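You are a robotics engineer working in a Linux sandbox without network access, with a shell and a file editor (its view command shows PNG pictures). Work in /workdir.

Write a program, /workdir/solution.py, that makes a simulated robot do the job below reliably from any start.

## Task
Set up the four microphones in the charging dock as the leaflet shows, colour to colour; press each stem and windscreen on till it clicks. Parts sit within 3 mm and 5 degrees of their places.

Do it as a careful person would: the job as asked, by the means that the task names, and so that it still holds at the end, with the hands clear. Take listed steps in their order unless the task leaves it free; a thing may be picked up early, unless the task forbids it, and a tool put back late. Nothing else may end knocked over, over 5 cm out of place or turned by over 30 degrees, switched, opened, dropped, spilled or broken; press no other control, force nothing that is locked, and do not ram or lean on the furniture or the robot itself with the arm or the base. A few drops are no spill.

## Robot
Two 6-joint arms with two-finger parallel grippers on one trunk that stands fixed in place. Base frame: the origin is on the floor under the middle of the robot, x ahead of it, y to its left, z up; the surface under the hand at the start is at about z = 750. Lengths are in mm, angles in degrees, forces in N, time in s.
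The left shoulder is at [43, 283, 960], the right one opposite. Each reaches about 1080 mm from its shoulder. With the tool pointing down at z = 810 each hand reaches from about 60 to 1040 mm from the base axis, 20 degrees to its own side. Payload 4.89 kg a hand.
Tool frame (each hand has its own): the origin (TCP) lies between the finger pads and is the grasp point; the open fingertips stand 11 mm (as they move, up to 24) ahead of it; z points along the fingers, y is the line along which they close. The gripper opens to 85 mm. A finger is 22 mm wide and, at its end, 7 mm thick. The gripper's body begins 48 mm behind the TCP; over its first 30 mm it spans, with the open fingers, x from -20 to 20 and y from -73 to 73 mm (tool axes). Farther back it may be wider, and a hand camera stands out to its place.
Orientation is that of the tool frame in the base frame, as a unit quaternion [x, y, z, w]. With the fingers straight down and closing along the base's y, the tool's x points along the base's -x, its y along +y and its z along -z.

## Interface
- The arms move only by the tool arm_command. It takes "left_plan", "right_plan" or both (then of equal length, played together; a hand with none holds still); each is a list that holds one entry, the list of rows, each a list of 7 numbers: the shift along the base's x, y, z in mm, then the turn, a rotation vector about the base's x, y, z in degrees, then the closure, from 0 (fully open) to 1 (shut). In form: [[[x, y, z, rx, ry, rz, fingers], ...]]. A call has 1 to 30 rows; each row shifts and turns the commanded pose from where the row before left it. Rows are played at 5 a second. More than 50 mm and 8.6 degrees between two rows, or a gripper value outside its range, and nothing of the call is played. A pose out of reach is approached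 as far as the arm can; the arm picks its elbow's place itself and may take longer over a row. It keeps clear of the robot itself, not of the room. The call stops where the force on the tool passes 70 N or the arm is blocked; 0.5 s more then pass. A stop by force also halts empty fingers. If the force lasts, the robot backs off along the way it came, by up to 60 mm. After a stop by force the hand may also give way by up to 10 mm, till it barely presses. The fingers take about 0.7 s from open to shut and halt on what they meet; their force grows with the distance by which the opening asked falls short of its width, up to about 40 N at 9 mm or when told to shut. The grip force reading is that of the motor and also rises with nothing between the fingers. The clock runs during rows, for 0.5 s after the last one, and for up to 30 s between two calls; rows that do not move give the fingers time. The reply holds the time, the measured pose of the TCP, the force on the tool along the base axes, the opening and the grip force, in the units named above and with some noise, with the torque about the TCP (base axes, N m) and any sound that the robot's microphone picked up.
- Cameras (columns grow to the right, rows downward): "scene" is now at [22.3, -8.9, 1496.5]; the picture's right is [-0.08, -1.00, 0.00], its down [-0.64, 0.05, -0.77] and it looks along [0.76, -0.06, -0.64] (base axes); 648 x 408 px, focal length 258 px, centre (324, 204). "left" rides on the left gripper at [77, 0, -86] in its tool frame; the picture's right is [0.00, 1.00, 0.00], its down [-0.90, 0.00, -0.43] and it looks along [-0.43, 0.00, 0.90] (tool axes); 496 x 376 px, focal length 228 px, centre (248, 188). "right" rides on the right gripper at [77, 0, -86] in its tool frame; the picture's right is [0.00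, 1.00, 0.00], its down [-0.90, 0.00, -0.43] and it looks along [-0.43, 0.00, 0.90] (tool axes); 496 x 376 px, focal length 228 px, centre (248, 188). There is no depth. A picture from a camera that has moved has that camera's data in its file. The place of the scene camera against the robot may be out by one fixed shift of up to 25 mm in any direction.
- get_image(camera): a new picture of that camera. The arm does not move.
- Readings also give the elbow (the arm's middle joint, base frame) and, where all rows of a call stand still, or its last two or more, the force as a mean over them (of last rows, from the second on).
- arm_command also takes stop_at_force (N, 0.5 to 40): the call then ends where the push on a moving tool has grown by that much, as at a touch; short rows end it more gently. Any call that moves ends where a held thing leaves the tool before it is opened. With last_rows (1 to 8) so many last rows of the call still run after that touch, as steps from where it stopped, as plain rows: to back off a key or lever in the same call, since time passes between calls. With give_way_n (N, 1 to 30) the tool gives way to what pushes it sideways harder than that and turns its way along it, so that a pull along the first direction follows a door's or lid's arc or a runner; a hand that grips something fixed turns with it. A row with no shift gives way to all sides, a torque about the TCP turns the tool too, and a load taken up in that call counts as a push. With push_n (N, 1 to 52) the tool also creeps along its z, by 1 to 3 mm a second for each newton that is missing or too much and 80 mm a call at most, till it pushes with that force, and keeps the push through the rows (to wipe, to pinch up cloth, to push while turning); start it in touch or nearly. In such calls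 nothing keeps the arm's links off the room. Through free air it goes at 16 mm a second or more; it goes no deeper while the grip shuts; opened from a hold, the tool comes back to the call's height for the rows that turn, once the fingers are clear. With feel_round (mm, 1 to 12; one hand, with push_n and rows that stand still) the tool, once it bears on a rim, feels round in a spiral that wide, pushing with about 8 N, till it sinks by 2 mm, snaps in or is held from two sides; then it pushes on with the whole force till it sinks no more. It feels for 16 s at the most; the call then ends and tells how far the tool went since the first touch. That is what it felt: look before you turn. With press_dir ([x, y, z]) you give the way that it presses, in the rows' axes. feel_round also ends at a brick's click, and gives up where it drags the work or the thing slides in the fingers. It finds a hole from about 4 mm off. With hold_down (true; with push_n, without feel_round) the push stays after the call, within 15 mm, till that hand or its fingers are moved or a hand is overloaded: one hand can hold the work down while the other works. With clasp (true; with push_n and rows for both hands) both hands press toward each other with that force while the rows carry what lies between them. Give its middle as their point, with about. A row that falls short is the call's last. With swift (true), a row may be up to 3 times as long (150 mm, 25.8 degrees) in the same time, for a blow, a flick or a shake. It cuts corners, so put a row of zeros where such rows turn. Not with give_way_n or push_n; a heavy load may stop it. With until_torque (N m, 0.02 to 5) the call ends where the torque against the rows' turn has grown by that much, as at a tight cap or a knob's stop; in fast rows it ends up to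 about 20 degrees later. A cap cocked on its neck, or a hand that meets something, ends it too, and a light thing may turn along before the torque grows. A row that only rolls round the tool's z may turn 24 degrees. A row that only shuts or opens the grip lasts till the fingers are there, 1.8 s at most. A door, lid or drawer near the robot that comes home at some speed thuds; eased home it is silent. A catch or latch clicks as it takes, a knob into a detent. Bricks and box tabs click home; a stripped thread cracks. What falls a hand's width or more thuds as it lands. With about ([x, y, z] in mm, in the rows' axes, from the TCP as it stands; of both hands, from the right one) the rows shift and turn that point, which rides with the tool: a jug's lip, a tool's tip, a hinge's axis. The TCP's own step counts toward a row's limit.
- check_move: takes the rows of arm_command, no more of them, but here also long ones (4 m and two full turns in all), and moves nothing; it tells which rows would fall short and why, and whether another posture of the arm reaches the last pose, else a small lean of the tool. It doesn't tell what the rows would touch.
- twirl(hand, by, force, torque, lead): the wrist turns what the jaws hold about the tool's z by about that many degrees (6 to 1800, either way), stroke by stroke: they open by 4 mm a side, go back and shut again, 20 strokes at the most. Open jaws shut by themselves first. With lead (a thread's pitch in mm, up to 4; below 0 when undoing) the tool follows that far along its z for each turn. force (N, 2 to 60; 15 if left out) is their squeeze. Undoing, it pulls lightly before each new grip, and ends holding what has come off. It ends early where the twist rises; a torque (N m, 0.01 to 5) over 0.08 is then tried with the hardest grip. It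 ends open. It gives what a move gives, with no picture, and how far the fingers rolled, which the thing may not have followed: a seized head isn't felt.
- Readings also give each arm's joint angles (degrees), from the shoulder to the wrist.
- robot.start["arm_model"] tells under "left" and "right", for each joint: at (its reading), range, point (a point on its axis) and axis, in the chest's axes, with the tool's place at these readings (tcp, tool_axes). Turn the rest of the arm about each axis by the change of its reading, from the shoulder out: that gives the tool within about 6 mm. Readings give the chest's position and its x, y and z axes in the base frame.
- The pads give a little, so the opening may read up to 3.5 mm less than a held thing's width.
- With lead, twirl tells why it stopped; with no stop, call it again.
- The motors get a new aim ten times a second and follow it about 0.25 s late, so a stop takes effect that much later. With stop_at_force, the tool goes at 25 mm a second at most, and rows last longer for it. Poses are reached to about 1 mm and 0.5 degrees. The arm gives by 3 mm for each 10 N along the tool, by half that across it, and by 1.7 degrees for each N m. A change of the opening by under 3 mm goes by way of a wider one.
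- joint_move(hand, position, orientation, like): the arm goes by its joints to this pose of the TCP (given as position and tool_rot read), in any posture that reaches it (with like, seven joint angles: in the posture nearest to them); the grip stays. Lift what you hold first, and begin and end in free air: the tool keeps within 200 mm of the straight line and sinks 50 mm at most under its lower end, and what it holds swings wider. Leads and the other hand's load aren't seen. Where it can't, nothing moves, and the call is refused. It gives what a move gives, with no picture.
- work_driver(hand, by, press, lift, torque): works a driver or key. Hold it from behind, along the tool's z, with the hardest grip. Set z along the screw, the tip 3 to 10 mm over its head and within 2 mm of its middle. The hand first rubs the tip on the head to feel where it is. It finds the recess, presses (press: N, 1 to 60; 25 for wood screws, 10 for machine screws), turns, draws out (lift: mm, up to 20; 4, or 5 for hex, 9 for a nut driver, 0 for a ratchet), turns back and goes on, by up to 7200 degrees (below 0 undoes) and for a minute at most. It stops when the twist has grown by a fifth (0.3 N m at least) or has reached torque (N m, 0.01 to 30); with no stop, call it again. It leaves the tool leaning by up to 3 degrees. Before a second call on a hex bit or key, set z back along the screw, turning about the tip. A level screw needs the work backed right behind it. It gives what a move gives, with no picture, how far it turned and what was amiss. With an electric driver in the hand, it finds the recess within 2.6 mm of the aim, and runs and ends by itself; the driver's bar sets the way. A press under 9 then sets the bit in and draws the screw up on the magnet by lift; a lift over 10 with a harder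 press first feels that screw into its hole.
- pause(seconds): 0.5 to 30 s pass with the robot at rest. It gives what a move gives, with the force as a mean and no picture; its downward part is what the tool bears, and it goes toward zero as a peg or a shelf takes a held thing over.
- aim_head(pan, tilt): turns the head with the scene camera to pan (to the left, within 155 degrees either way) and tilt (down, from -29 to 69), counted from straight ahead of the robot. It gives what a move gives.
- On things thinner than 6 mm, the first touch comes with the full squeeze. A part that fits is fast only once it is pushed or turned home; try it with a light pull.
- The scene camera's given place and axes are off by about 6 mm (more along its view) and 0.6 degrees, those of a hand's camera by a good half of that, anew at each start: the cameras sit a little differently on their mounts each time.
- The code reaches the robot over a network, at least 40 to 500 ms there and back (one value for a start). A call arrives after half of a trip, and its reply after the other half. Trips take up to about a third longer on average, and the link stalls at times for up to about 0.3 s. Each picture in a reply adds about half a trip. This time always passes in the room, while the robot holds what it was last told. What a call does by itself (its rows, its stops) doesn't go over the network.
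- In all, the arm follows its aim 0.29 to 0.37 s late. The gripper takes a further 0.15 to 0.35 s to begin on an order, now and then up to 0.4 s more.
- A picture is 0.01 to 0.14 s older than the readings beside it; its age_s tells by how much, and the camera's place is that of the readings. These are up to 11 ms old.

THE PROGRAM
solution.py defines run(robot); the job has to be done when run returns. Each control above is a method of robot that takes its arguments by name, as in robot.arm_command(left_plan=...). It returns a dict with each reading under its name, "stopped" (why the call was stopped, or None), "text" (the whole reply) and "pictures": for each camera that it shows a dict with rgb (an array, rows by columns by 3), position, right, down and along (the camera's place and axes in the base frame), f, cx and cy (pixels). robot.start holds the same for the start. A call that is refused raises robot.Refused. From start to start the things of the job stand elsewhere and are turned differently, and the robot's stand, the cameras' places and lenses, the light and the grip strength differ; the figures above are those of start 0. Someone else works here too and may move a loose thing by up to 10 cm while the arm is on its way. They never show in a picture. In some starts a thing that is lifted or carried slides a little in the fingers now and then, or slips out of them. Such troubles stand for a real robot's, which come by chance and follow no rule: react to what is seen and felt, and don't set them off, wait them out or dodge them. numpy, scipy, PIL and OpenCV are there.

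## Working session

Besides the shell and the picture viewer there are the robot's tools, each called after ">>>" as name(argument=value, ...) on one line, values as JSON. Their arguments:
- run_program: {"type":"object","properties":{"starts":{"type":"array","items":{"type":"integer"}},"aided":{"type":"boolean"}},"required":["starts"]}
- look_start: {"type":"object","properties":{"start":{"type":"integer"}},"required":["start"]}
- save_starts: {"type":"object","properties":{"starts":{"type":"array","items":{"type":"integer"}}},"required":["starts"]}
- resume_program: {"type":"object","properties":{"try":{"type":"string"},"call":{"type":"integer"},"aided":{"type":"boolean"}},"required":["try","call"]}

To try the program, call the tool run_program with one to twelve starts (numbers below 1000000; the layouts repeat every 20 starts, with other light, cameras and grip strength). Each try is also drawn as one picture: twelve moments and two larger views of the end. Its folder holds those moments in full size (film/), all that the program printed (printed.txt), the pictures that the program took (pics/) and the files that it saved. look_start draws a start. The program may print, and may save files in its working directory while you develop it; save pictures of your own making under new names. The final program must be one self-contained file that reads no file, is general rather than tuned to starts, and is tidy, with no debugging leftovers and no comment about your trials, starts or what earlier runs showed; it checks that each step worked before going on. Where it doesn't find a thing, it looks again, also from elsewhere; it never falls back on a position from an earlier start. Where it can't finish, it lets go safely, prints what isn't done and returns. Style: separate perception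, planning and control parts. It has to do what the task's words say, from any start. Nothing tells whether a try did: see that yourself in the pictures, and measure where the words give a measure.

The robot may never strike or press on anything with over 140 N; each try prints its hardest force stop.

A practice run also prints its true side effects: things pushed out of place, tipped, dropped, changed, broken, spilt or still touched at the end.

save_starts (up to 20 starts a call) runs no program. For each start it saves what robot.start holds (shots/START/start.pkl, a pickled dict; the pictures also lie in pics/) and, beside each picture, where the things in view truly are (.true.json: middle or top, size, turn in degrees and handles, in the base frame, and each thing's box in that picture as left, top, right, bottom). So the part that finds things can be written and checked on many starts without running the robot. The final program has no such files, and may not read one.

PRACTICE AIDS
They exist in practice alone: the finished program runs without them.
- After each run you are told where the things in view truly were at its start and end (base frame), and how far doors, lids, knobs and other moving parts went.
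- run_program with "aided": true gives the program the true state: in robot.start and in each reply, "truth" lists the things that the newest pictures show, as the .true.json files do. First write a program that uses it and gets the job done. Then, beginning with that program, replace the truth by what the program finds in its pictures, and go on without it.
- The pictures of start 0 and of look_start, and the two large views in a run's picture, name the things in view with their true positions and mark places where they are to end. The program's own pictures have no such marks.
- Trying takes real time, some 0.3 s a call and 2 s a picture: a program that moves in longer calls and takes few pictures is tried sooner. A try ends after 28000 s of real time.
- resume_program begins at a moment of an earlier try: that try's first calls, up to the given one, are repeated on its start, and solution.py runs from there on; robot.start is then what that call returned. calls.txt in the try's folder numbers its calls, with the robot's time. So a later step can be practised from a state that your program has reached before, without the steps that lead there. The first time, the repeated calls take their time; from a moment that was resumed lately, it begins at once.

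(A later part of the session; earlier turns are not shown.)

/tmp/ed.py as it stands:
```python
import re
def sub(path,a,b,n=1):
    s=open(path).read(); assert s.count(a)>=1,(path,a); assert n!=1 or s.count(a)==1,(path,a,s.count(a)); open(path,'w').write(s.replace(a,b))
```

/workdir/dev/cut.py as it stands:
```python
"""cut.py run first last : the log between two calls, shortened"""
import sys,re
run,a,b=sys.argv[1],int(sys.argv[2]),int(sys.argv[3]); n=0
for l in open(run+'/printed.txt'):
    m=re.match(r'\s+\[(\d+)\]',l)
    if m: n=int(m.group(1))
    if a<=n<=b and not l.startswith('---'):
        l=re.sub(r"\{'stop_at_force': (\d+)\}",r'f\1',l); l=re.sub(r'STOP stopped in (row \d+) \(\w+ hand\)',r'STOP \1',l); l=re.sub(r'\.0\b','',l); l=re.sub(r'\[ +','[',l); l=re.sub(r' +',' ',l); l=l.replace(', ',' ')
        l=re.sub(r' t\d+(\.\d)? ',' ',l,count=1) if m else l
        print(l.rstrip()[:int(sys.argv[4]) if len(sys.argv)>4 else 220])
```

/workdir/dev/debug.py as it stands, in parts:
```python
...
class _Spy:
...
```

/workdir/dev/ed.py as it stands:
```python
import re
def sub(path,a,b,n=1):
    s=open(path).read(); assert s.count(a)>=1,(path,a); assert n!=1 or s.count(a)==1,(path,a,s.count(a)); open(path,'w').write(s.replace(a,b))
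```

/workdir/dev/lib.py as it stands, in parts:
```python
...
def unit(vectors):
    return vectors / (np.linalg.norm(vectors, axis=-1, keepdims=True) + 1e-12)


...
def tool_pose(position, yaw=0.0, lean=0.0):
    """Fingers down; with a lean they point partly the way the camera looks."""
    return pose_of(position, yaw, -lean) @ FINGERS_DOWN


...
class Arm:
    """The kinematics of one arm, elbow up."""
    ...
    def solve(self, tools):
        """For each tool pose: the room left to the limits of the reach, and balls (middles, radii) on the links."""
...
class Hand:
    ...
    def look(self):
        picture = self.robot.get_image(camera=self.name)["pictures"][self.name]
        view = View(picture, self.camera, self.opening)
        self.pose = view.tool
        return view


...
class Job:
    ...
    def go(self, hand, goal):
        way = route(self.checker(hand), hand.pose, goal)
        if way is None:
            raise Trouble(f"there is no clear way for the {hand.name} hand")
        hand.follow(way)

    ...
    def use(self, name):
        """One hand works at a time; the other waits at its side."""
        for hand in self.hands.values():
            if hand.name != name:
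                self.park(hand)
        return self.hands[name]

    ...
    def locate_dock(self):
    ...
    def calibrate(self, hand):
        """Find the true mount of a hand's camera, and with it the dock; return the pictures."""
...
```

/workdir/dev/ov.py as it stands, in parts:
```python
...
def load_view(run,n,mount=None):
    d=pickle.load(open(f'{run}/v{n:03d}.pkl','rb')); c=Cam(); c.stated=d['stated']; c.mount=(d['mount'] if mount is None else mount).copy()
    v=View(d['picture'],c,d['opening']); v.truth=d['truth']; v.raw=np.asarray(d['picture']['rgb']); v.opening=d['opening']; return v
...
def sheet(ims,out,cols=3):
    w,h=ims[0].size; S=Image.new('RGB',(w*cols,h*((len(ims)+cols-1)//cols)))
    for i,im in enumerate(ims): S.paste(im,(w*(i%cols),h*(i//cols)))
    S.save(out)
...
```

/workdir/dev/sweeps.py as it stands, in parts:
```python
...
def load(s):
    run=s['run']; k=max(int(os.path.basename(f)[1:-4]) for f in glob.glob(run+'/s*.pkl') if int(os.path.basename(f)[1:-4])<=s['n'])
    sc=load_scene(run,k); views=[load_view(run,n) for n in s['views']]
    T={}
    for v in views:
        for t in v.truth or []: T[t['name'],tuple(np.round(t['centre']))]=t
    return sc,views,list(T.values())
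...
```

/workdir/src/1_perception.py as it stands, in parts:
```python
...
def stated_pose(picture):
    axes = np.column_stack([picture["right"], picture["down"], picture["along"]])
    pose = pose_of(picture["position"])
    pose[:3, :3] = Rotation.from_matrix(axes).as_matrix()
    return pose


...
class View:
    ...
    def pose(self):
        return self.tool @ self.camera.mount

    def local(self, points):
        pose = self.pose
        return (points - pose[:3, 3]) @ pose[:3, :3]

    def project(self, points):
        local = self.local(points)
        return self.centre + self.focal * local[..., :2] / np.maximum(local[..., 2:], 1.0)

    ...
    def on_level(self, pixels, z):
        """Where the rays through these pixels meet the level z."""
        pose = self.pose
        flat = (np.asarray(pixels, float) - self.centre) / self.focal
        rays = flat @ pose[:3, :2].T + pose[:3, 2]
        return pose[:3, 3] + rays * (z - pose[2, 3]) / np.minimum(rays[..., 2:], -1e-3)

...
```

View /workdir/runs/024_start13/film.png

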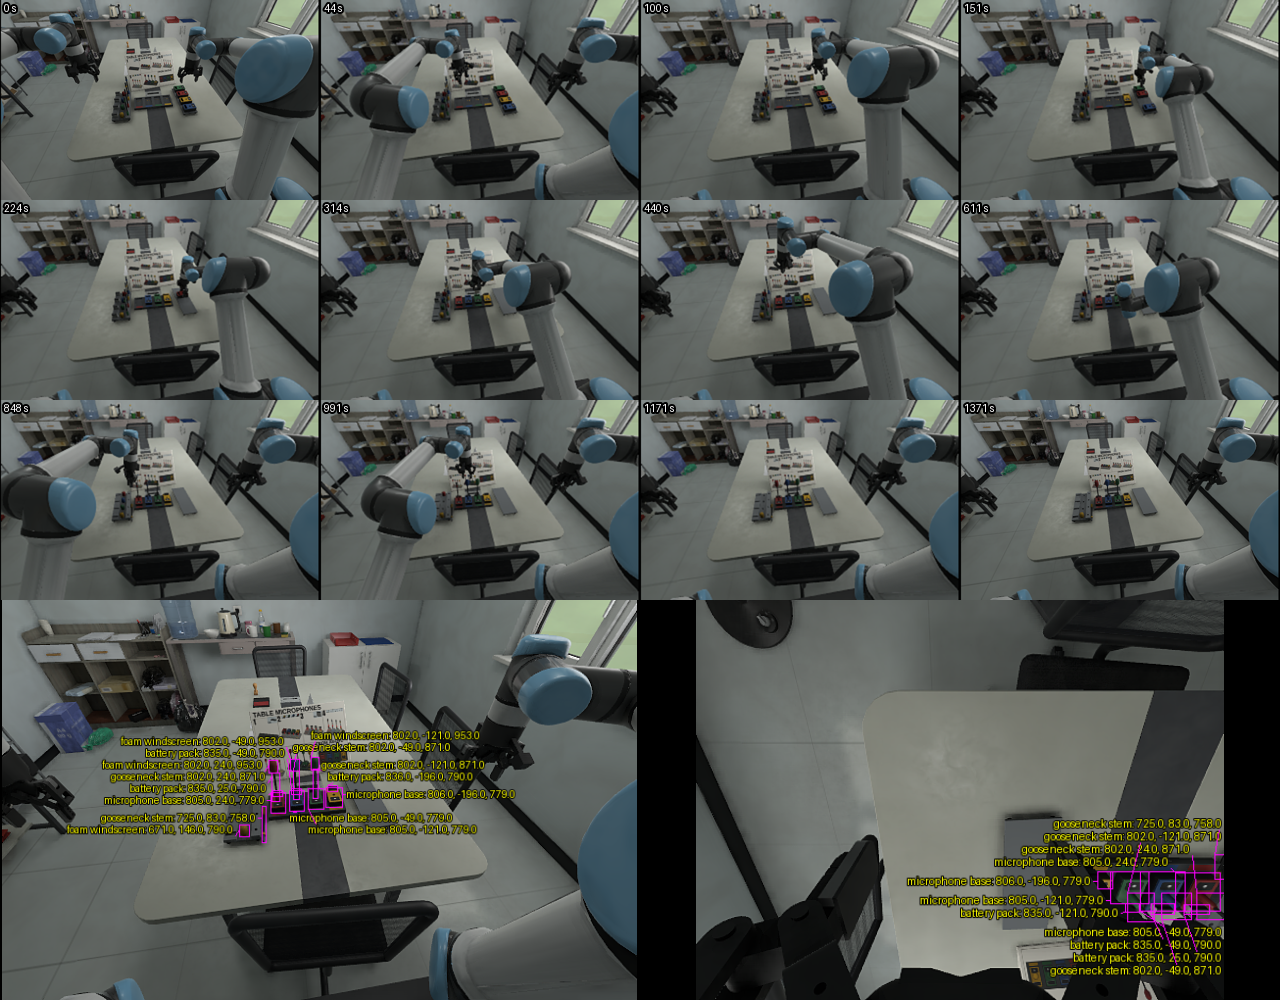

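View /workdir/runs/024_start10/film.png

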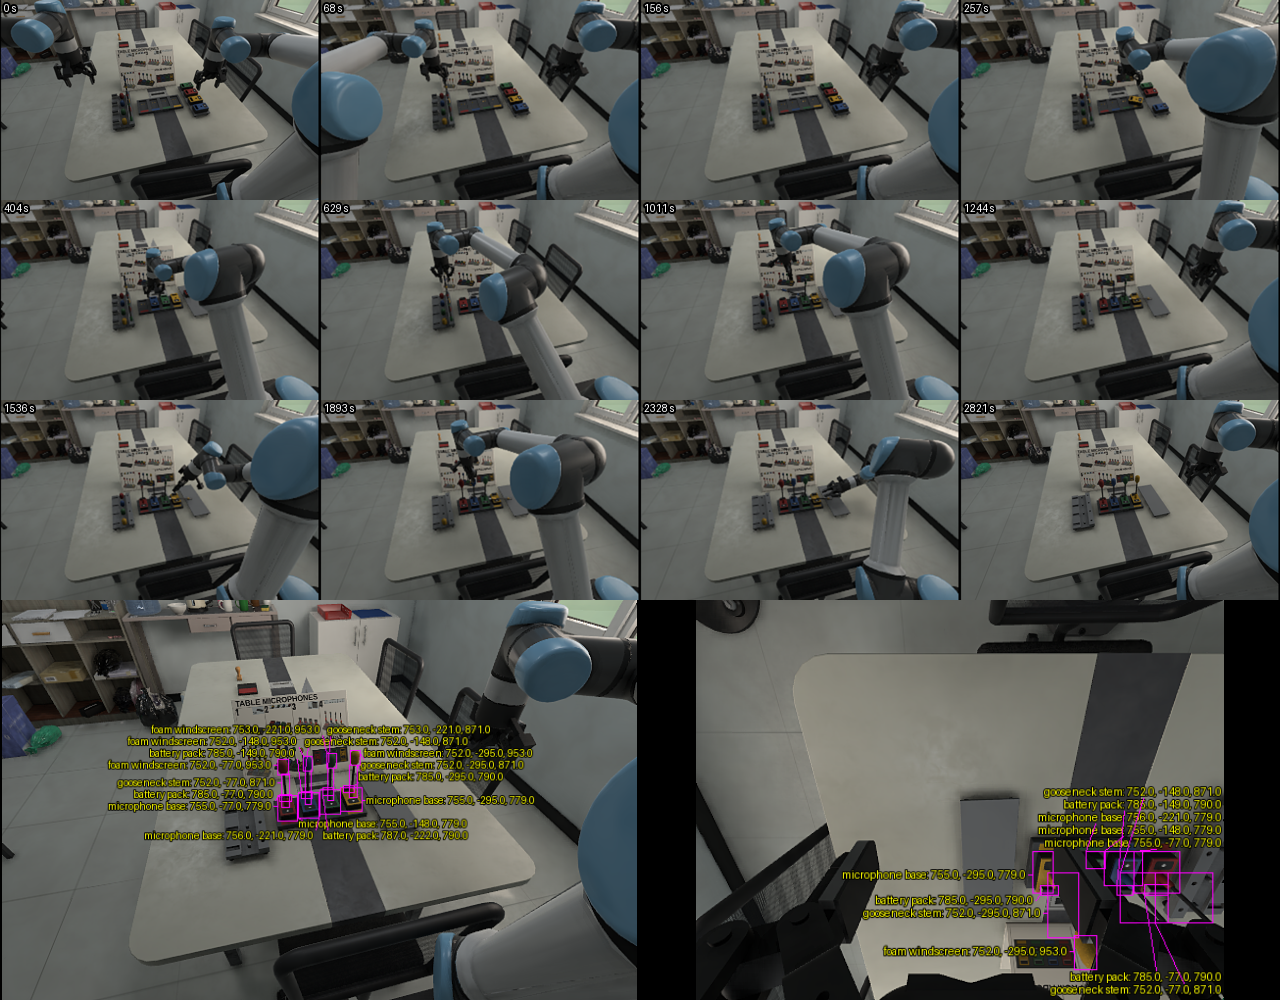

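```bash
cd /workdir && ls runs/024_start10/film; grep -n "^   \[282\]\|^   \[509\]\|^   \[1048\]" runs/024_start10/printed.txt | cut -c1-520; grep -l "leant on\|hardest press" runs/*/printed.txt; python3 - <<'E'
import pickle
st=pickle.load(open('shots/10/start.pkl','rb'))
for k,v in st.items():
    if k not in('pictures','text'): print(k,v)
E
```

```text
00_0s.png
01_68s.png
02_156s.png
03_257s.png
04_404s.png
05_629s.png
06_1011s.png
07_1244s.png
08_1536s.png
09_1893s.png
10_2328s.png
11_2821s.png
300:   [282] t691.8 r 16r d[   3.6 -284.7 -161.1]  at [742.3, -366.7, 862.5] F [-0.4, -0.7, 0.2] w 30.8 0.1 STOP stopped in row 12 (right hand): the arm was blocked ['the right upper arm leant on something, up to 58 N', 'stops so far: 1'] 
529:   [509] t1248.2 r 19r d[ 257.8  119.5 -251. ]  at [709.4, -373.7, 868.4] F [-0.6, -0.8, -0.3] w 28.5 0.0 STOP stopped in row 16 (right hand): the arm was blocked (upper arm on something outside) ['the right upper arm leant on something, up to 47 N', 'hardest press of base, trunk or arm so far: 45 N', 'stops so far: 4'] 
1028:   [1048] t2671.7 r 6r d[  0.4  -1.9 -20. ] {'stop_at_force': 8.0} at [737.1, -358.2, 833.3] F [-0.4, 0.1, 0.0] w 28.1 0.0 STOP stopped in row 5 (right hand): the arm was blocked (upper arm on something outside) ['the right upper arm leant on something, up to 80 N', 'hardest press of base, trunk or arm so far: 80 N', 'stops so far: 28'] 
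runs/008_start10/printed.txt
runs/013_start16/printed.txt
runs/014_start16/printed.txt
runs/024_start10/printed.txt
runs/024_start17/printed.txt
stopped None
time 0.0
left_position [613.3, 190.9, 1094.2]
left_tool_rot [0.0, 1.0, 0.0, 0.0]
left_force [-0.3, 0.5, 0.3]
left_ft_torque [0.0, -0.01, 0.01]
left_grip_width 84.9
left_grasp_force 0.0
left_joint angles [9.6, 12.7, 0.0, 82.9, 95.6, 90.0, 9.6]
left_elbow [150.7, 396.3, 1375.7]
right_position [540.2, -371.7, 1036.1]
right_tool_rot [0.0, 1.0, -0.002, 0.001]
right_force [0.4, -0.8, 0.2]
right_ft_torque [-0.02, -0.02, 0.0]
right_grip_width 85.1
right_grasp_force 0.1
right_joint angles [-10.3, -1.9, 0.0, 107.7, 105.9, 90.2, -10.3]
right_elbow [48.9, -407.8, 1387.4]
chest position [-0.0, 0.0, 960.1]
chest axes [[1.0, -0.0002, 0.0], [0.0002, 1.0, 0.0], [0.0, 0.0, 1.0]]
head pan, tilt [-13.1, 42.6]
arm_model {'left': {'at': [9.56, 12.75, 0.0, 82.87, 95.62, 90.0, 9.55], 'range': [[-170.0, 170.0], [-95.0, 112.0], [0.0, 0.0], [2.0, 164.0], [-66.0, 273.0], [-170.0, 170.0], [-175.0, 175.0]], 'point': [[60.0, 420.0, 0.0], [37.1, 283.9, 0.0], [37.1, 283.9, 0.0], [151.3, 397.5, 414.5], [536.0, 332.8, 376.1], [514.9, 207.5, 376.1], [613.5, 190.9, 276.1]], 'axis': [[0.0, 0.0, -1.0], [0.166, 0.9861, 0.0], [0.0, 0.0, 0.0], [0.166, 0.9861, 0.0], [-0.166, -0.9861, 0.0], [0.9861, -0.166, -0.0001], [0.0001, 0.0001, 1.0]], 'slides': [False, False, False, False, False, False, False], 'tcp': [613.5, 190.9, 134.1], 'tool_axes': [[-1.0, 0.0001, 0.0001], [0.0001, 1.0, -0.0001], [-0.0001, -0.0001, -1.0]]}, 'right': {'at': [-10.26, -1.86, 0.0, 107.67, 105.92, 90.16, -10.28], 'range': [[-170.0, 170.0], [-95.0, 112.0], [0.0, 0.0], [2.0, 164.0], [-66.0, 273.0], [-170.0, 170.0], [-175.0, 175.0]], 'point': [[60.0, -420.0, 0.0], [84.6, -284.2, 0.0], [84.6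, -284.2, 0.0], [47.7, -410.7, 424.8], [418.8, -477.8, 318.0], [441.4, -352.9, 318.0], [540.0, -371.0, 218.2]], 'axis': [[0.0, 0.0, 1.0], [0.1781, 0.984, 0.0], [0.0, 0.0, 0.0], [0.1781, 0.984, 0.0], [-0.1781, -0.984, 0.0], [-0.984, 0.1781, -0.0019], [0.0013, -0.0031, -1.0]], 'slides': [False, False, False, False, False, False, False], 'tcp': [540.2, -371.4, 76.1], 'tool_axes': [[-1.0, -0.0004, -0.0013], [-0.0004, 1.0, -0.0031], [0.0013, -0.0031, -1.0]]}}
```

```bash
cd /workdir && for r in 008_start10 013_start16 014_start16 024_start17; do echo $r; grep -m3 "leant on\|hardest press" runs/$r/printed.txt | cut -c1-420; done; ls runs/024_start10/ | grep -v pkl; ls runs/024_start10/pics | head -5; ls runs/024_start10/pics | wc -l
```

```text
008_start10
   [20] t47.5 r 14r d[-259.  -106.4   95.2]  at [478.4, -479.3, 1090.9] F [0.8, -0.2, 0.2] w 85.1 0.0  ['the right upper arm leant on something, up to 24 N'] 
   [21] t52.7 l 21r d[ 228.1 -624.6  -99.3]  at [709.0, -145.0, 991.7] F [-0.4, -0.8, 0.4] w 84.9 0.0  ['the right upper arm leant on something, up to 9 N'] 
   [23] t57.6 l 17r d[ -1.9 106.5   3.7]  at [707.1, -37.7, 992.7] F [0.7, -0.3, 0.5] w 84.9 0.0  ['the right upper arm leant on something, up to 8 N'] 
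013_start16
   [878] t1976.4 r 7r d[  0.    0.  -22.1] {'stop_at_force': 8.0} at [656.8, -227.2, 789.5] F [0.1, 0.2, 0.6] w 40.0 0.0 STOP stopped in row 7 (right hand): the arm was blocked (forearm on something outside) ['the right forearm leant on something, up to 83 N', 'hardest press of base, trunk or arm so far: 82 N', 'stops so far: 1'] 
   [879] t1978.4 r 6r d[ 0.  0. 42.]  at [656.9, -227.2, 831.1] F [-0.1, 0.7, 0.3] w 40.0 0.2  ['hardest press of base, trunk or arm so far: 82 N', 'stops so far: 1'] 
   [880] t1983.2 r 19r d[  0.4 -60.9 159.1]  at [656.8, -288.0, 990.8] F [-0.4, 1.0, 0.2] w 39.6 0.0  ['hardest press of base, trunk or arm so far: 82 N', 'stops so far: 1'] 
014_start16
{'stopped': 'stopped in row 7 (right hand): the arm was blocked (forearm on something outside); the commanded pose is now the measured one', 'text': "time: 1976.4\nleft_position: [477.9, 477.2, 1087.4]\nleft_tool_rot: [0.001, 1.0, 0.002, 0.0]\nleft_force: [0.1, 0.2, -0.7]\nleft_mean force: [0.34, -0.03, -0.24]\nleft_ft_torque: [-0.01, -0.04, 0.01]\nleft_grip_width: 85.3\nleft_grasp_force: 0.1\nleft_joint angles: [-26
024_start17
   [323] t701.5 l 7r d[  0.    0.  -22.2] {'stop_at_force': 8.0} at [888.0, 220.3, 796.6] F [-0.4, -0.6, 0.7] w 27.7 0.0  ['the left forearm leant on something, up to 20 N'] 
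   [324] t703.4 l 6r d[ 0.  0. 42.]  at [887.3, 221.1, 833.9] F [-0.1, -0.1, 0.2] w 28.1 0.0  ['the left forearm leant on something, up to 20 N'] 
calls.txt
film
film.png
pics
printed.txt
solution.py
000_left.json
000_left.png
000_right.json
000_right.png
000_scene.json
750
```

View /workdir/runs/024_start10/film/10_2328s.png

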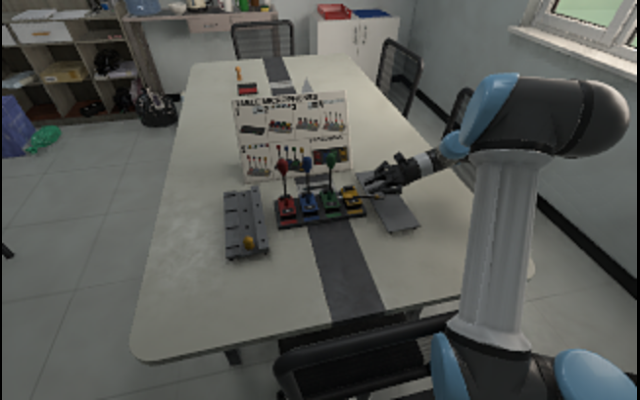

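```bash
cd /workdir && ls shots | sort -n | tr '\n' ' '; ls shots/10/pics; cat shots/10/pics/*scene.json; echo; python3 dev/cut.py runs/024_start10 17 23 200; python3 dev/cut.py runs/008_start10 17 24 200;  grep -c "leant on" runs/008_start10/printed.txt; python3 - <<'E'
from PIL import Image
S=Image.new('RGB',(648*3,204*7))
import glob
for i in range(20):
    im=Image.open(glob.glob(f'shots/{i}/pics/*scene.png')[0]).crop((0,204,648,408)).point(lambda v:255*(v/255)**0.6)
    S.paste(im,(648*(i%3),204*(i//3)))
S.save('/tmp/chairs.png')
E
```

```text
0 1 2 3 4 5 6 7 8 9 10 11 12 13 14 15 16 17 18 19 20 21 22 23 24 25 26 27 28 29 30 31 32 33 34 35 36 37 38 39 66 1000 1001 1002 1003 1004 1005 1006 1007 1008 1009 1010 1011 1012 1013 1014 1015 1016 1017 1018 1019 1020 1021 1022 1023 1024 1025 1026 1027 1028 1029 1030 1031 1032 1033 1034 1035 1036 1037 1038 1039 1040 1041 1042 1043 1044 1045 1046 1047 1048 1049 1050 1051 1052 1053 1054 1055 1056 1057 1058 1059 1060 1061 1062 1063 1064 1065 1066 1067 1068 1069 1070 1071 1072 1073 1074 1075 1076 1077 1078 1079 1080 1081 1082 1083 1084 1085 1086 1087 1088 1089 1090 1091 1092 1093 1094 1095 1096 1097 1098 1099 1100 1101 1102 1103 1104 1105 1106 1107 1108 1109 1110 1111 1112 1113 1114 1115 1116 1117 1118 1119 1120 1121 1122 1123 1124 1125 1126 1127 1128 1129 1130 1131 1132 1133 1134 1135 1136 1137 1138 000_left.json
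000_left.png
000_left.true.json
000_right.json
000_right.png
000_right.true.json
000_scene.json
000_scene.png
000_scene.true.json
{"position": [17.1, -24.1, 1491.5], "right": [-0.2272, -0.9738, 0.0], "down": [-0.6598, 0.1539, -0.7355], "along": [0.7163, -0.1671, -0.6775], "f": 316.3, "cx": 324.0, "cy": 204.0, "age_s": 0.103}
 [17] l 15r d[-1.2 105.3 5.2] at [708.7 -39.4 996.9] F [0.4 -0.7 -0.2] w 84.9 0.1 ['the right upper arm leant on something up to 5 N']
 [19] l 25r d[27.3 -87. -6.8] at [735.3 -125.4 990.2] F [-0.6 -0.3 -0.1] w 84.9 0
 [21] l 16r d[-196. -19.6 -11.9] at [539.3 -145.4 978.7] F [1.2 -0.7 0.5] w 84.9 0.1 ['the right upper arm leant on something up to 5 N']
 [23] l 12r d[155.1 17.4 9.4] at [694.8 -127.3 987.8] F [0.2 -0.6 -0.2] w 84.9 0
 fit dock v[16 18 20 22 24] s0.96 n3478 at [755.9 -185.9 773.1] yaw 0 tilt 0.1 moved [0.3 -0.2 1.5] pred
 mount [1.58 -1.09 -1.59] [0.07 0.05 0.19] in tool [78.46 1.48 -87.86]
== sweep [756. 54. 773.]
 [18] r 15r d[55.3 51.2 5.8] at [739.5 -373 994.1] F [-0.7 -0.7 0.5] w 85.1 0
 [20] r 14r d[-259. -106.4 95.2] at [478.4 -479.3 1090.9] F [0.8 -0.2 0.2] w 85.1 0 ['the right upper arm leant on something up to 24 N']
 [21] l 21r d[228.1 -624.6 -99.3] at [709 -145 991.7] F [-0.4 -0.8 0.4] w 84.9 0 ['the right upper arm leant on something up to 9 N']
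 [23] l 17r d[-1.9 106.5 3.7] at [707.1 -37.7 992.7] F [0.7 -0.3 0.5] w 84.9 0 ['the right upper arm leant on something up to 8 N']
8
```

View /tmp/chairs.png

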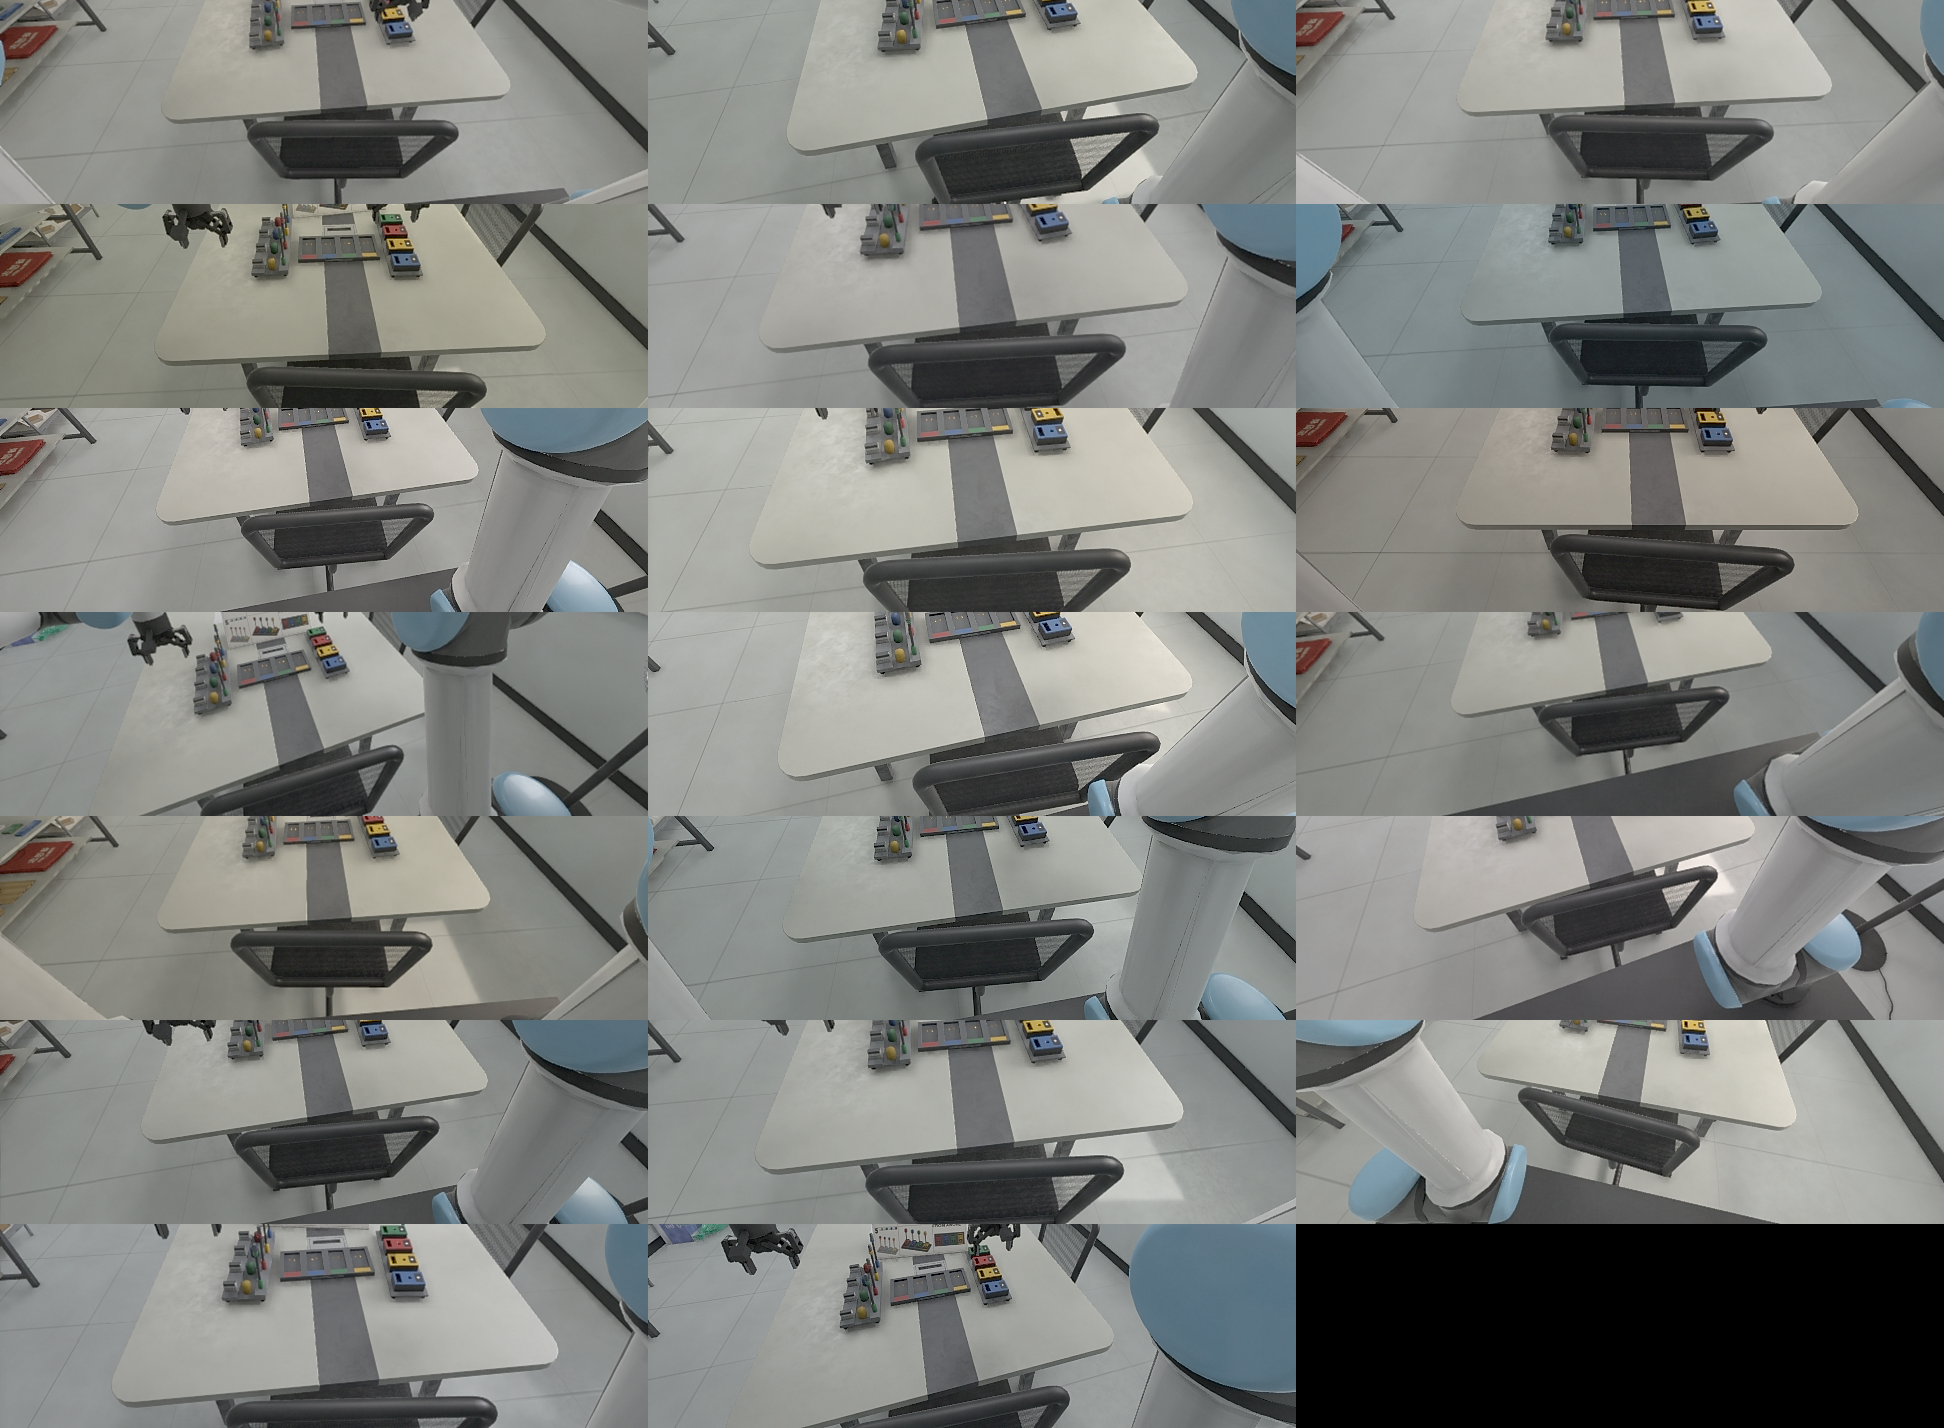

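```bash
cd /workdir && export OMP_NUM_THREADS=1 && cat > dev/chair.py <<'E'
import sys; sys.path.insert(0,'dev')
from ov import *
import ov
out=[]
for run in ['runs/024_start10','runs/024_start13','runs/024_start17','runs/023_start66','runs/023_start1022','runs/023_start1118']:
    dock={'10':(756,-185),'17':(806,115)}.get(run.split('start')[1],(806,-85))
    for f in sorted(glob.glob(run+'/v*.pkl')):
        d=pickle.load(open(f,'rb')); p=d['picture']; pose=stated_pose(p)
        P=np.array([[dock[0]-540,dock[1]+y,950] for y in (-230,0,200)]); L=(P-pose[:3,3])@pose[:3,:3]; px=np.array([p['cx'],p['cy']])+p['f']*L[:,:2]/L[:,2:]
        ok=(L[:,2]>50)&(px[:,0]>5)&(px[:,0]<490)&(px[:,1]>5)&(px[:,1]<370)
        if ok.any(): print(f,ok.astype(int),px.round().tolist(),pose[:3,3].round())
E
python3 dev/chair.py | head -40
```

```text
runs/023_start1118/v496.pkl [0 0 1] [[1507.0, -108.0], [608.0, 285.0], [460.0, 350.0]] [ 619. -261. 1055.]
runs/023_start1118/v616.pkl [1 0 0] [[473.0, 55.0], [577.0, 84.0], [802.0, 148.0]] [814. 309. 929.]
```

```bash
cd /workdir && cp solution.py /tmp/sol_keep.py && cat dev/lib.py dev/debug.py > solution.py && cat >> solution.py <<'E'

def run(robot):
    robot=_Spy(robot); job=Job(robot); job.locate_dock(); job.calibrate(job.use("left"))
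    h=job.hands['left']
    print('dock',job.scene.dock.pose[:3,3])
    job.go(job.hands['right'],tool_pose((560,-400,1120)))
    for pos,yaw,lean in (((470,-20,1150),0,-10),((450,120,1130),-20,-25),((520,-120,1180),20,-25),((600,60,1050),0,-45),((450,50,1250),0,0)):
        try:
            job.go(h,tool_pose(pos,yaw,lean)); h.look()
        except Trouble as e: print(pos,e)
    for pan,tilt in ((-30,69),(-60,69)):
        robot.aim_head(pan=pan,tilt=tilt); p=robot.r.get_image(camera='scene')['pictures']['scene']; _pk.dump(p,open(f'scene{-pan}.pkl','wb'))
E
cat > /tmp/x.py <<'E'
import sys; sys.path.insert(0,'dev')
from lib import *
for lean in (0,-25,25):
    t=tool_pose((0,0,0),0,lean); print(lean, t[:3,2].round(2), (t[:3,:3]@np.array([-.43,0,.9])).round(2), (t[:3,:3]@np.array([77,0,-86])).round())
E
python3 /tmp/x.py
```

```text
0 [ 0.  0. -1.] [ 0.43  0.   -0.9 ] [-77.   0.  86.]
-25 [-0.42  0.   -0.91] [ 0.01  0.   -1.  ] [-33.   0. 110.]
25 [ 0.42  0.   -0.91] [ 0.77  0.   -0.63] [-106.    0.   45.]
```

```bash
cd /workdir && python3 - <<'E'
import sys; sys.path.insert(0,'dev')
from ed import sub
sub('solution.py','(((470,-20,1150),0,-10),((450,120,1130),-20,-25),((520,-120,1180),20,-25),((600,60,1050),0,-45),((450,50,1250),0,0))','(((450,100,1130),0,-35),((450,-100,1130),0,-35),((520,0,1050),0,-55),((430,-50,1220),0,-25),((430,0,1100),-60,-20))')
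sub('solution.py','tool_pose((560,-400,1120))','tool_pose((600,-430,1120))')
E
```

```text
(no output)
```

>>> run_program(starts=[0], aided=true)

```text
start 0: the program ran to its end; ended at 52 s after 29 calls; force stops 0; side effects: none; picture: runs/025_start0/film.png
truly, at the start (base frame, mm): microphone base middle [824.0, -328.0, 787.0], turned 3.0 degrees; battery pack middle [675.0, 188.0, 790.0], turned -84.0 degrees; microphone base middle [669.0, -337.0, 787.0], turned 3.0 degrees; battery pack middle [753.0, 196.0, 790.0], turned -84.0 degrees; microphone base middle [902.0, -324.0, 787.0], turned 3.0 degrees; battery pack middle [830.0, 204.0, 790.0], turned -84.0 degrees; microphone base middle [746.0, -333.0, 787.0], turned 3.0 degrees; battery pack middle [908.0, 211.0, 790.0], turned -84.0 degrees; gooseneck stem middle [761.0, 109.0, 860.0], turned -84.0 degrees; foam windscreen middle [912.0, 165.0, 790.0], turned -84.0 degrees; gooseneck stem middle [916.0, 125.0, 860.0], turned -84.0 degrees; foam windscreen middle [835.0, 158.0, 790.0], turned -84.0 degrees; gooseneck stem middle [684.0, 102.0, 860.0], turned -84.0 degrees; foam windscreen middle [757.0, 150.0, 790.0], turned -84.0 degrees; gooseneck stem middle [839.0, 117.0, 860.0], turned -84.0 degrees; foam windscreen middle [680.0, 142.0, 790.0], turned -84.0 degrees
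truly, at the end (base frame, mm): microphone base middle [824.0, -328.0, 787.0], turned 3.0 degrees; battery pack middle [675.0, 188.0, 790.0], turned -84.0 degrees; microphone base middle [669.0, -337.0, 787.0], turned 3.0 degrees; battery pack middle [753.0, 196.0, 790.0], turned -84.0 degrees; microphone base middle [902.0, -324.0, 787.0], turned 3.0 degrees; battery pack middle [830.0, 204.0, 790.0], turned -84.0 degrees; microphone base middle [746.0, -333.0, 787.0], turned 3.0 degrees; gooseneck stem middle [761.0, 109.0, 860.0], turned -84.0 degrees; foam windscreen middle [912.0, 165.0, 790.0], turned -84.0 degrees; gooseneck stem middle [916.0, 125.0, 860.0], turned -84.0 degrees; foam windscreen middle [835.0, 158.0, 790.0], turned -84.0 degrees; gooseneck stem middle [684.0, 102.0, 860.0], turned -84.0 degrees; foam windscreen middle [757.0, 150.0, 790.0], turned -84.0 degrees; gooseneck stem middle [839.0, 117.0, 860.0], turned -84.0 degrees; foam windscreen middle [680.0, 142.0, 790.0], turned -84.0 degrees; carrying board middle [785.0, -330.0, 760.0], turned -87.0 degrees
   [1] t3.1 l 12r d[-134.7  263.4    7.2]  at [479.8, 479.3, 1089.8] F [0.0, -0.3, 0.1] w 85.0 0.0   
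   [2] t6.1 r 11r d[216.6 157.  -15.2]  at [725.5, -81.2, 998.8] F [-0.5, 0.0, 0.5] w 85.1 0.2   
   fit dock v[3] s0.97 n694 at [809.2 -84.3 767.5] yaw -0.2 tilt 0.0 moved [ 1.3 -0.5 -4.5]  pred 
   [4] t10.4 r 16r d[-245.  -399.3   86.5]  at [479.8, -478.6, 1086.2] F [0.3, 0.2, -0.9] w 85.1 0.0   
   [5] t14.9 l 19r d[ 283.1 -523.5 -103.5]  at [761.8, -44.7, 988.6] F [0.1, 0.2, 0.1] w 85.0 0.0   
   [7] t18.9 l 15r d[ -1.3 107.2   3. ]  at [761.6, 63.7, 989.9] F [0.5, -0.3, -0.7] w 85.0 0.1   
   [9] t24.9 l 24r d[ 28.8 -88.7  -4.2]  at [789.9, -25.3, 985.2] F [1.4, -0.3, -0.4] w 85.0 0.1   
   [11] t28.6 l 14r d[-228.4  -18.7   14.3]  at [562.6, -43.2, 1000.5] F [0.6, -1.4, 0.1] w 85.0 0.1   
   [13] t31.5 l 10r d[185.8  16.8 -16.6]  at [747.0, -27.2, 982.7] F [0.1, 0.2, -0.4] w 85.0 0.0   
   fit dock v[6, 8, 10, 12, 14] s0.99 n3504 at [805.6 -85.6 771.8] yaw -0.1 tilt 0.0 moved [-3.6 -1.2  4.3]  pred 
   mount [-0.26 -1.45  2.58] [0.09 0.04 0.2 ] in tool [ 77.1    0.14 -84.35]
dock [805.64197814 -85.57538552 771.8352765 ]
   [15] t34.3 r 8r d[120.2  48.6  33.8]  at [600.2, -430.6, 1119.7] F [0.0, 1.2, 0.4] w 85.1 0.1   
   [16] t37.7 l 13r d[-296.6  127.4  147.5]  at [450.0, 100.0, 1129.8] F [-0.2, 0.0, 0.4] w 85.0 0.0   
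   [18] t40.4 l 9r d[   0.8 -199.7    0.3]  at [452.6, -98.2, 1130.8] F [-0.1, -0.2, -0.7] w 85.0 0.1   
   [20] t42.9 l 8r d[ 67.8  98.2 -80.8]  at [520.4, -1.0, 1049.5] F [0.2, -0.1, 0.1] w 85.0 0.1   
   [22] t45.5 l 9r d[-89.2 -49.1 170.4]  at [429.6, -50.3, 1218.6] F [-0.4, -0.4, -0.3] w 85.0 0.0   
   [24] t48.9 l 12r d[   1.    50.3 -118.1]  at [431.2, 0.1, 1100.5] F [0.4, -0.2, -0.2] w 85.0 0.1   
   [26] t50.4 r 1r d[0 0 0] {'pan': -30, 'tilt': 69} at [600.0, -430.7, 1119.7] F [0.0, 0.2, -1.2] w 85.1 0.1   
   [27] t51.9 r 1r d[0 0 0] {'pan': -60, 'tilt': 69} at [600.0, -430.7, 1119.7] F [0.6, 0.9, -0.6] w 85.1 0.0
```

```bash
cd /workdir && cat > /tmp/x.py <<'E'
import sys; sys.path.insert(0,'dev')
from ov import *
run='runs/025_start0'; ims=[]
for n in (17,19,21,23,25):
    v=load_view(run,n); ims.append(Image.fromarray((255*(v.raw/255.)**0.55).astype(np.uint8)))
p=pickle.load(open(run+'/scene30.pkl','rb')); ims.append(Image.fromarray((255*(np.asarray(p['rgb'])/255.)**0.55).astype(np.uint8)))
sheet(ims,'/tmp/ch.png',3)
E
python3 /tmp/x.py
```

```text
(no output)
```

View /tmp/ch.png

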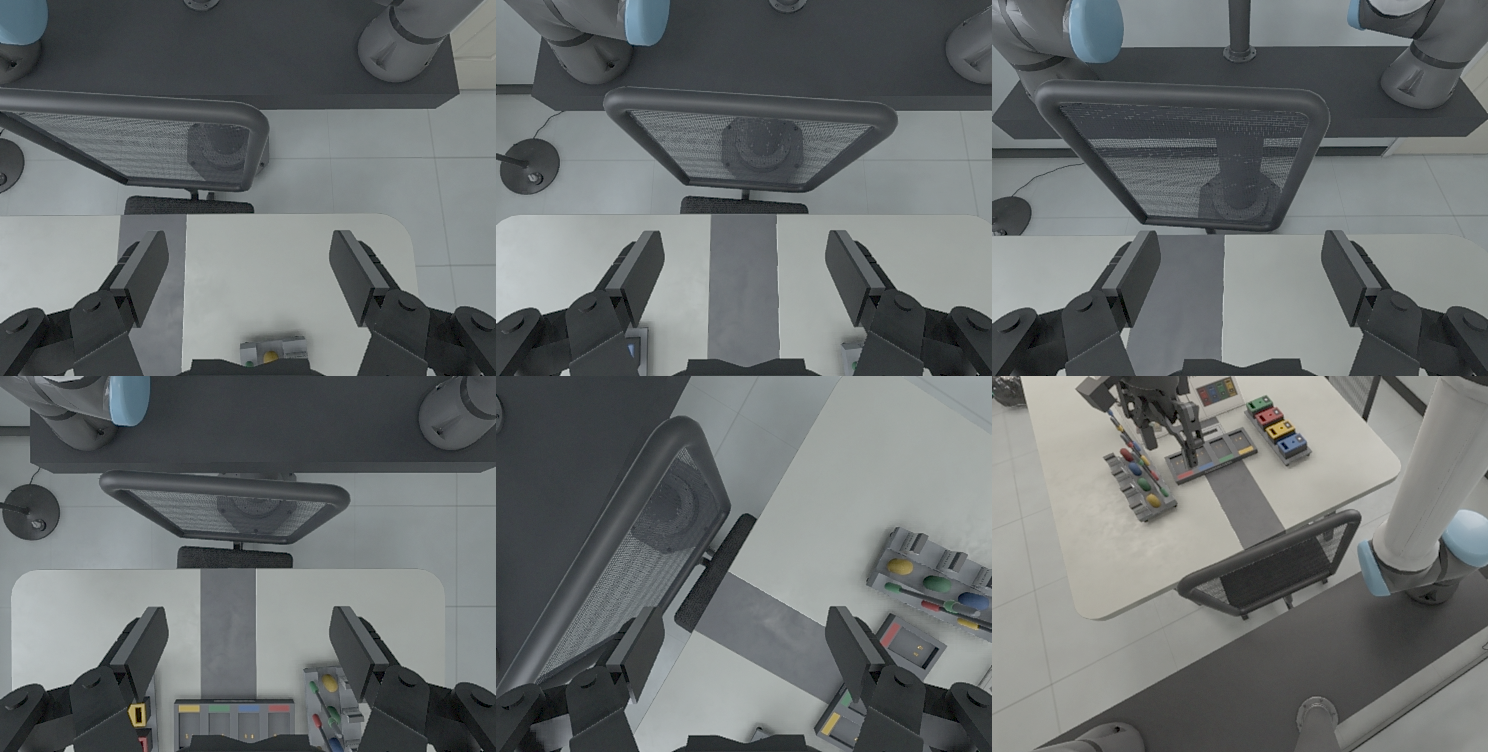

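```bash
cd /workdir && cat > /tmp/x.py <<'E'
import sys; sys.path.insert(0,'dev')
from ov import *
run='runs/025_start0'; V={n:load_view(run,n) for n in (17,19,21,23,25)}
def tri(obs):
    A=np.zeros((3,3)); b=np.zeros(3)
    for n,px in obs.items():
        v=V[n]; o=v.pose[:3,3]; d=unit(v.on_level(np.array(px,float),0)-o); M=np.eye(3)-np.outer(d,d); A+=M; b+=M@o
    P=np.linalg.solve(A,b); return P,[(V[n].project(P)-px).round(1) for n,px in obs.items()]
R,e=tri({19:(617-496,98),21:(1052-992,95),23:(112,481-376),25:(682-496,437-376)}); print('right end',R,e)
L,e=tri({17:(254,115),19:(885-496,114),21:(1313-992,103),23:(338,494-376)}); print('left end',L,e)
R2,e=tri({17:(128,180),19:(690-496,180),21:(1147-992,219),23:(183,531-376)}); print('right low',R2,e)
L2,e=tri({17:(245,186),19:(808-496,186),21:(1277-992,225),23:(293,538-376)}); print('left low',L2,e)
arm=Arm('right',pickle.load(open('shots/0/start.pkl','rb')))
sp,M,Rr=arm.solve(tool_pose((600,-430.7,1119.7))[None])
ims=[]
for n in (19,21,23):
    v=V[n]; S=3; im=Image.fromarray((255*(v.raw/255.)**0.55).astype(np.uint8)).resize((496*S,376*S),Image.BICUBIC); d=ImageDraw.Draw(im)
    def ball(c,r,col):
        l=v.local(c)
        if l[2]<60: return
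        w=unit(c-v.pose[:3,3]); a=unit(np.cross(w,[0.3,0.2,1])); b=np.cross(w,a); t=np.linspace(0,2*np.pi,40)
        P=c+r*(np.outer(np.cos(t),a)+np.outer(np.sin(t),b)); d.line([tuple(p) for p in (v.project(P)+.5)*S],fill=col)
    for c in np.linspace(R,L,8): ball(c,17,(255,255,0))
    for c,r in list(zip(M[0],Rr))[:4]: ball(c,r,(255,0,0))
    ims.append(im.crop((0,0,496*S,180*S)))
sheet(ims,'/tmp/ch.png',1)
E
python3 /tmp/x.py
```

```text
right end [ 434.65786269  -49.07756285 1221.08427162] [array([608.4,  96.2]), array([ -5269., -13685.]), array([138.5, 166.4]), array([-4716.5, 20661.1])]
left end [275.5849627  108.4203244  932.49087046] [array([-2.1, -0.4]), array([-0.1,  0.2]), array([1.1, 1.1]), array([ 1.1, -0.8])]
right low [ 288.1176683  -274.01633599  531.19633403] [array([ 0.6, -0.5]), array([-1. , -0.5]), array([ 0.3, -0.6]), array([0.3, 1.4])]
left low [314.81014525 100.67183588 550.40101354] [array([ 1.8, -0.3]), array([0.5, 0.4]), array([-1.2, -1.3]), array([-1.2,  1. ])]
```

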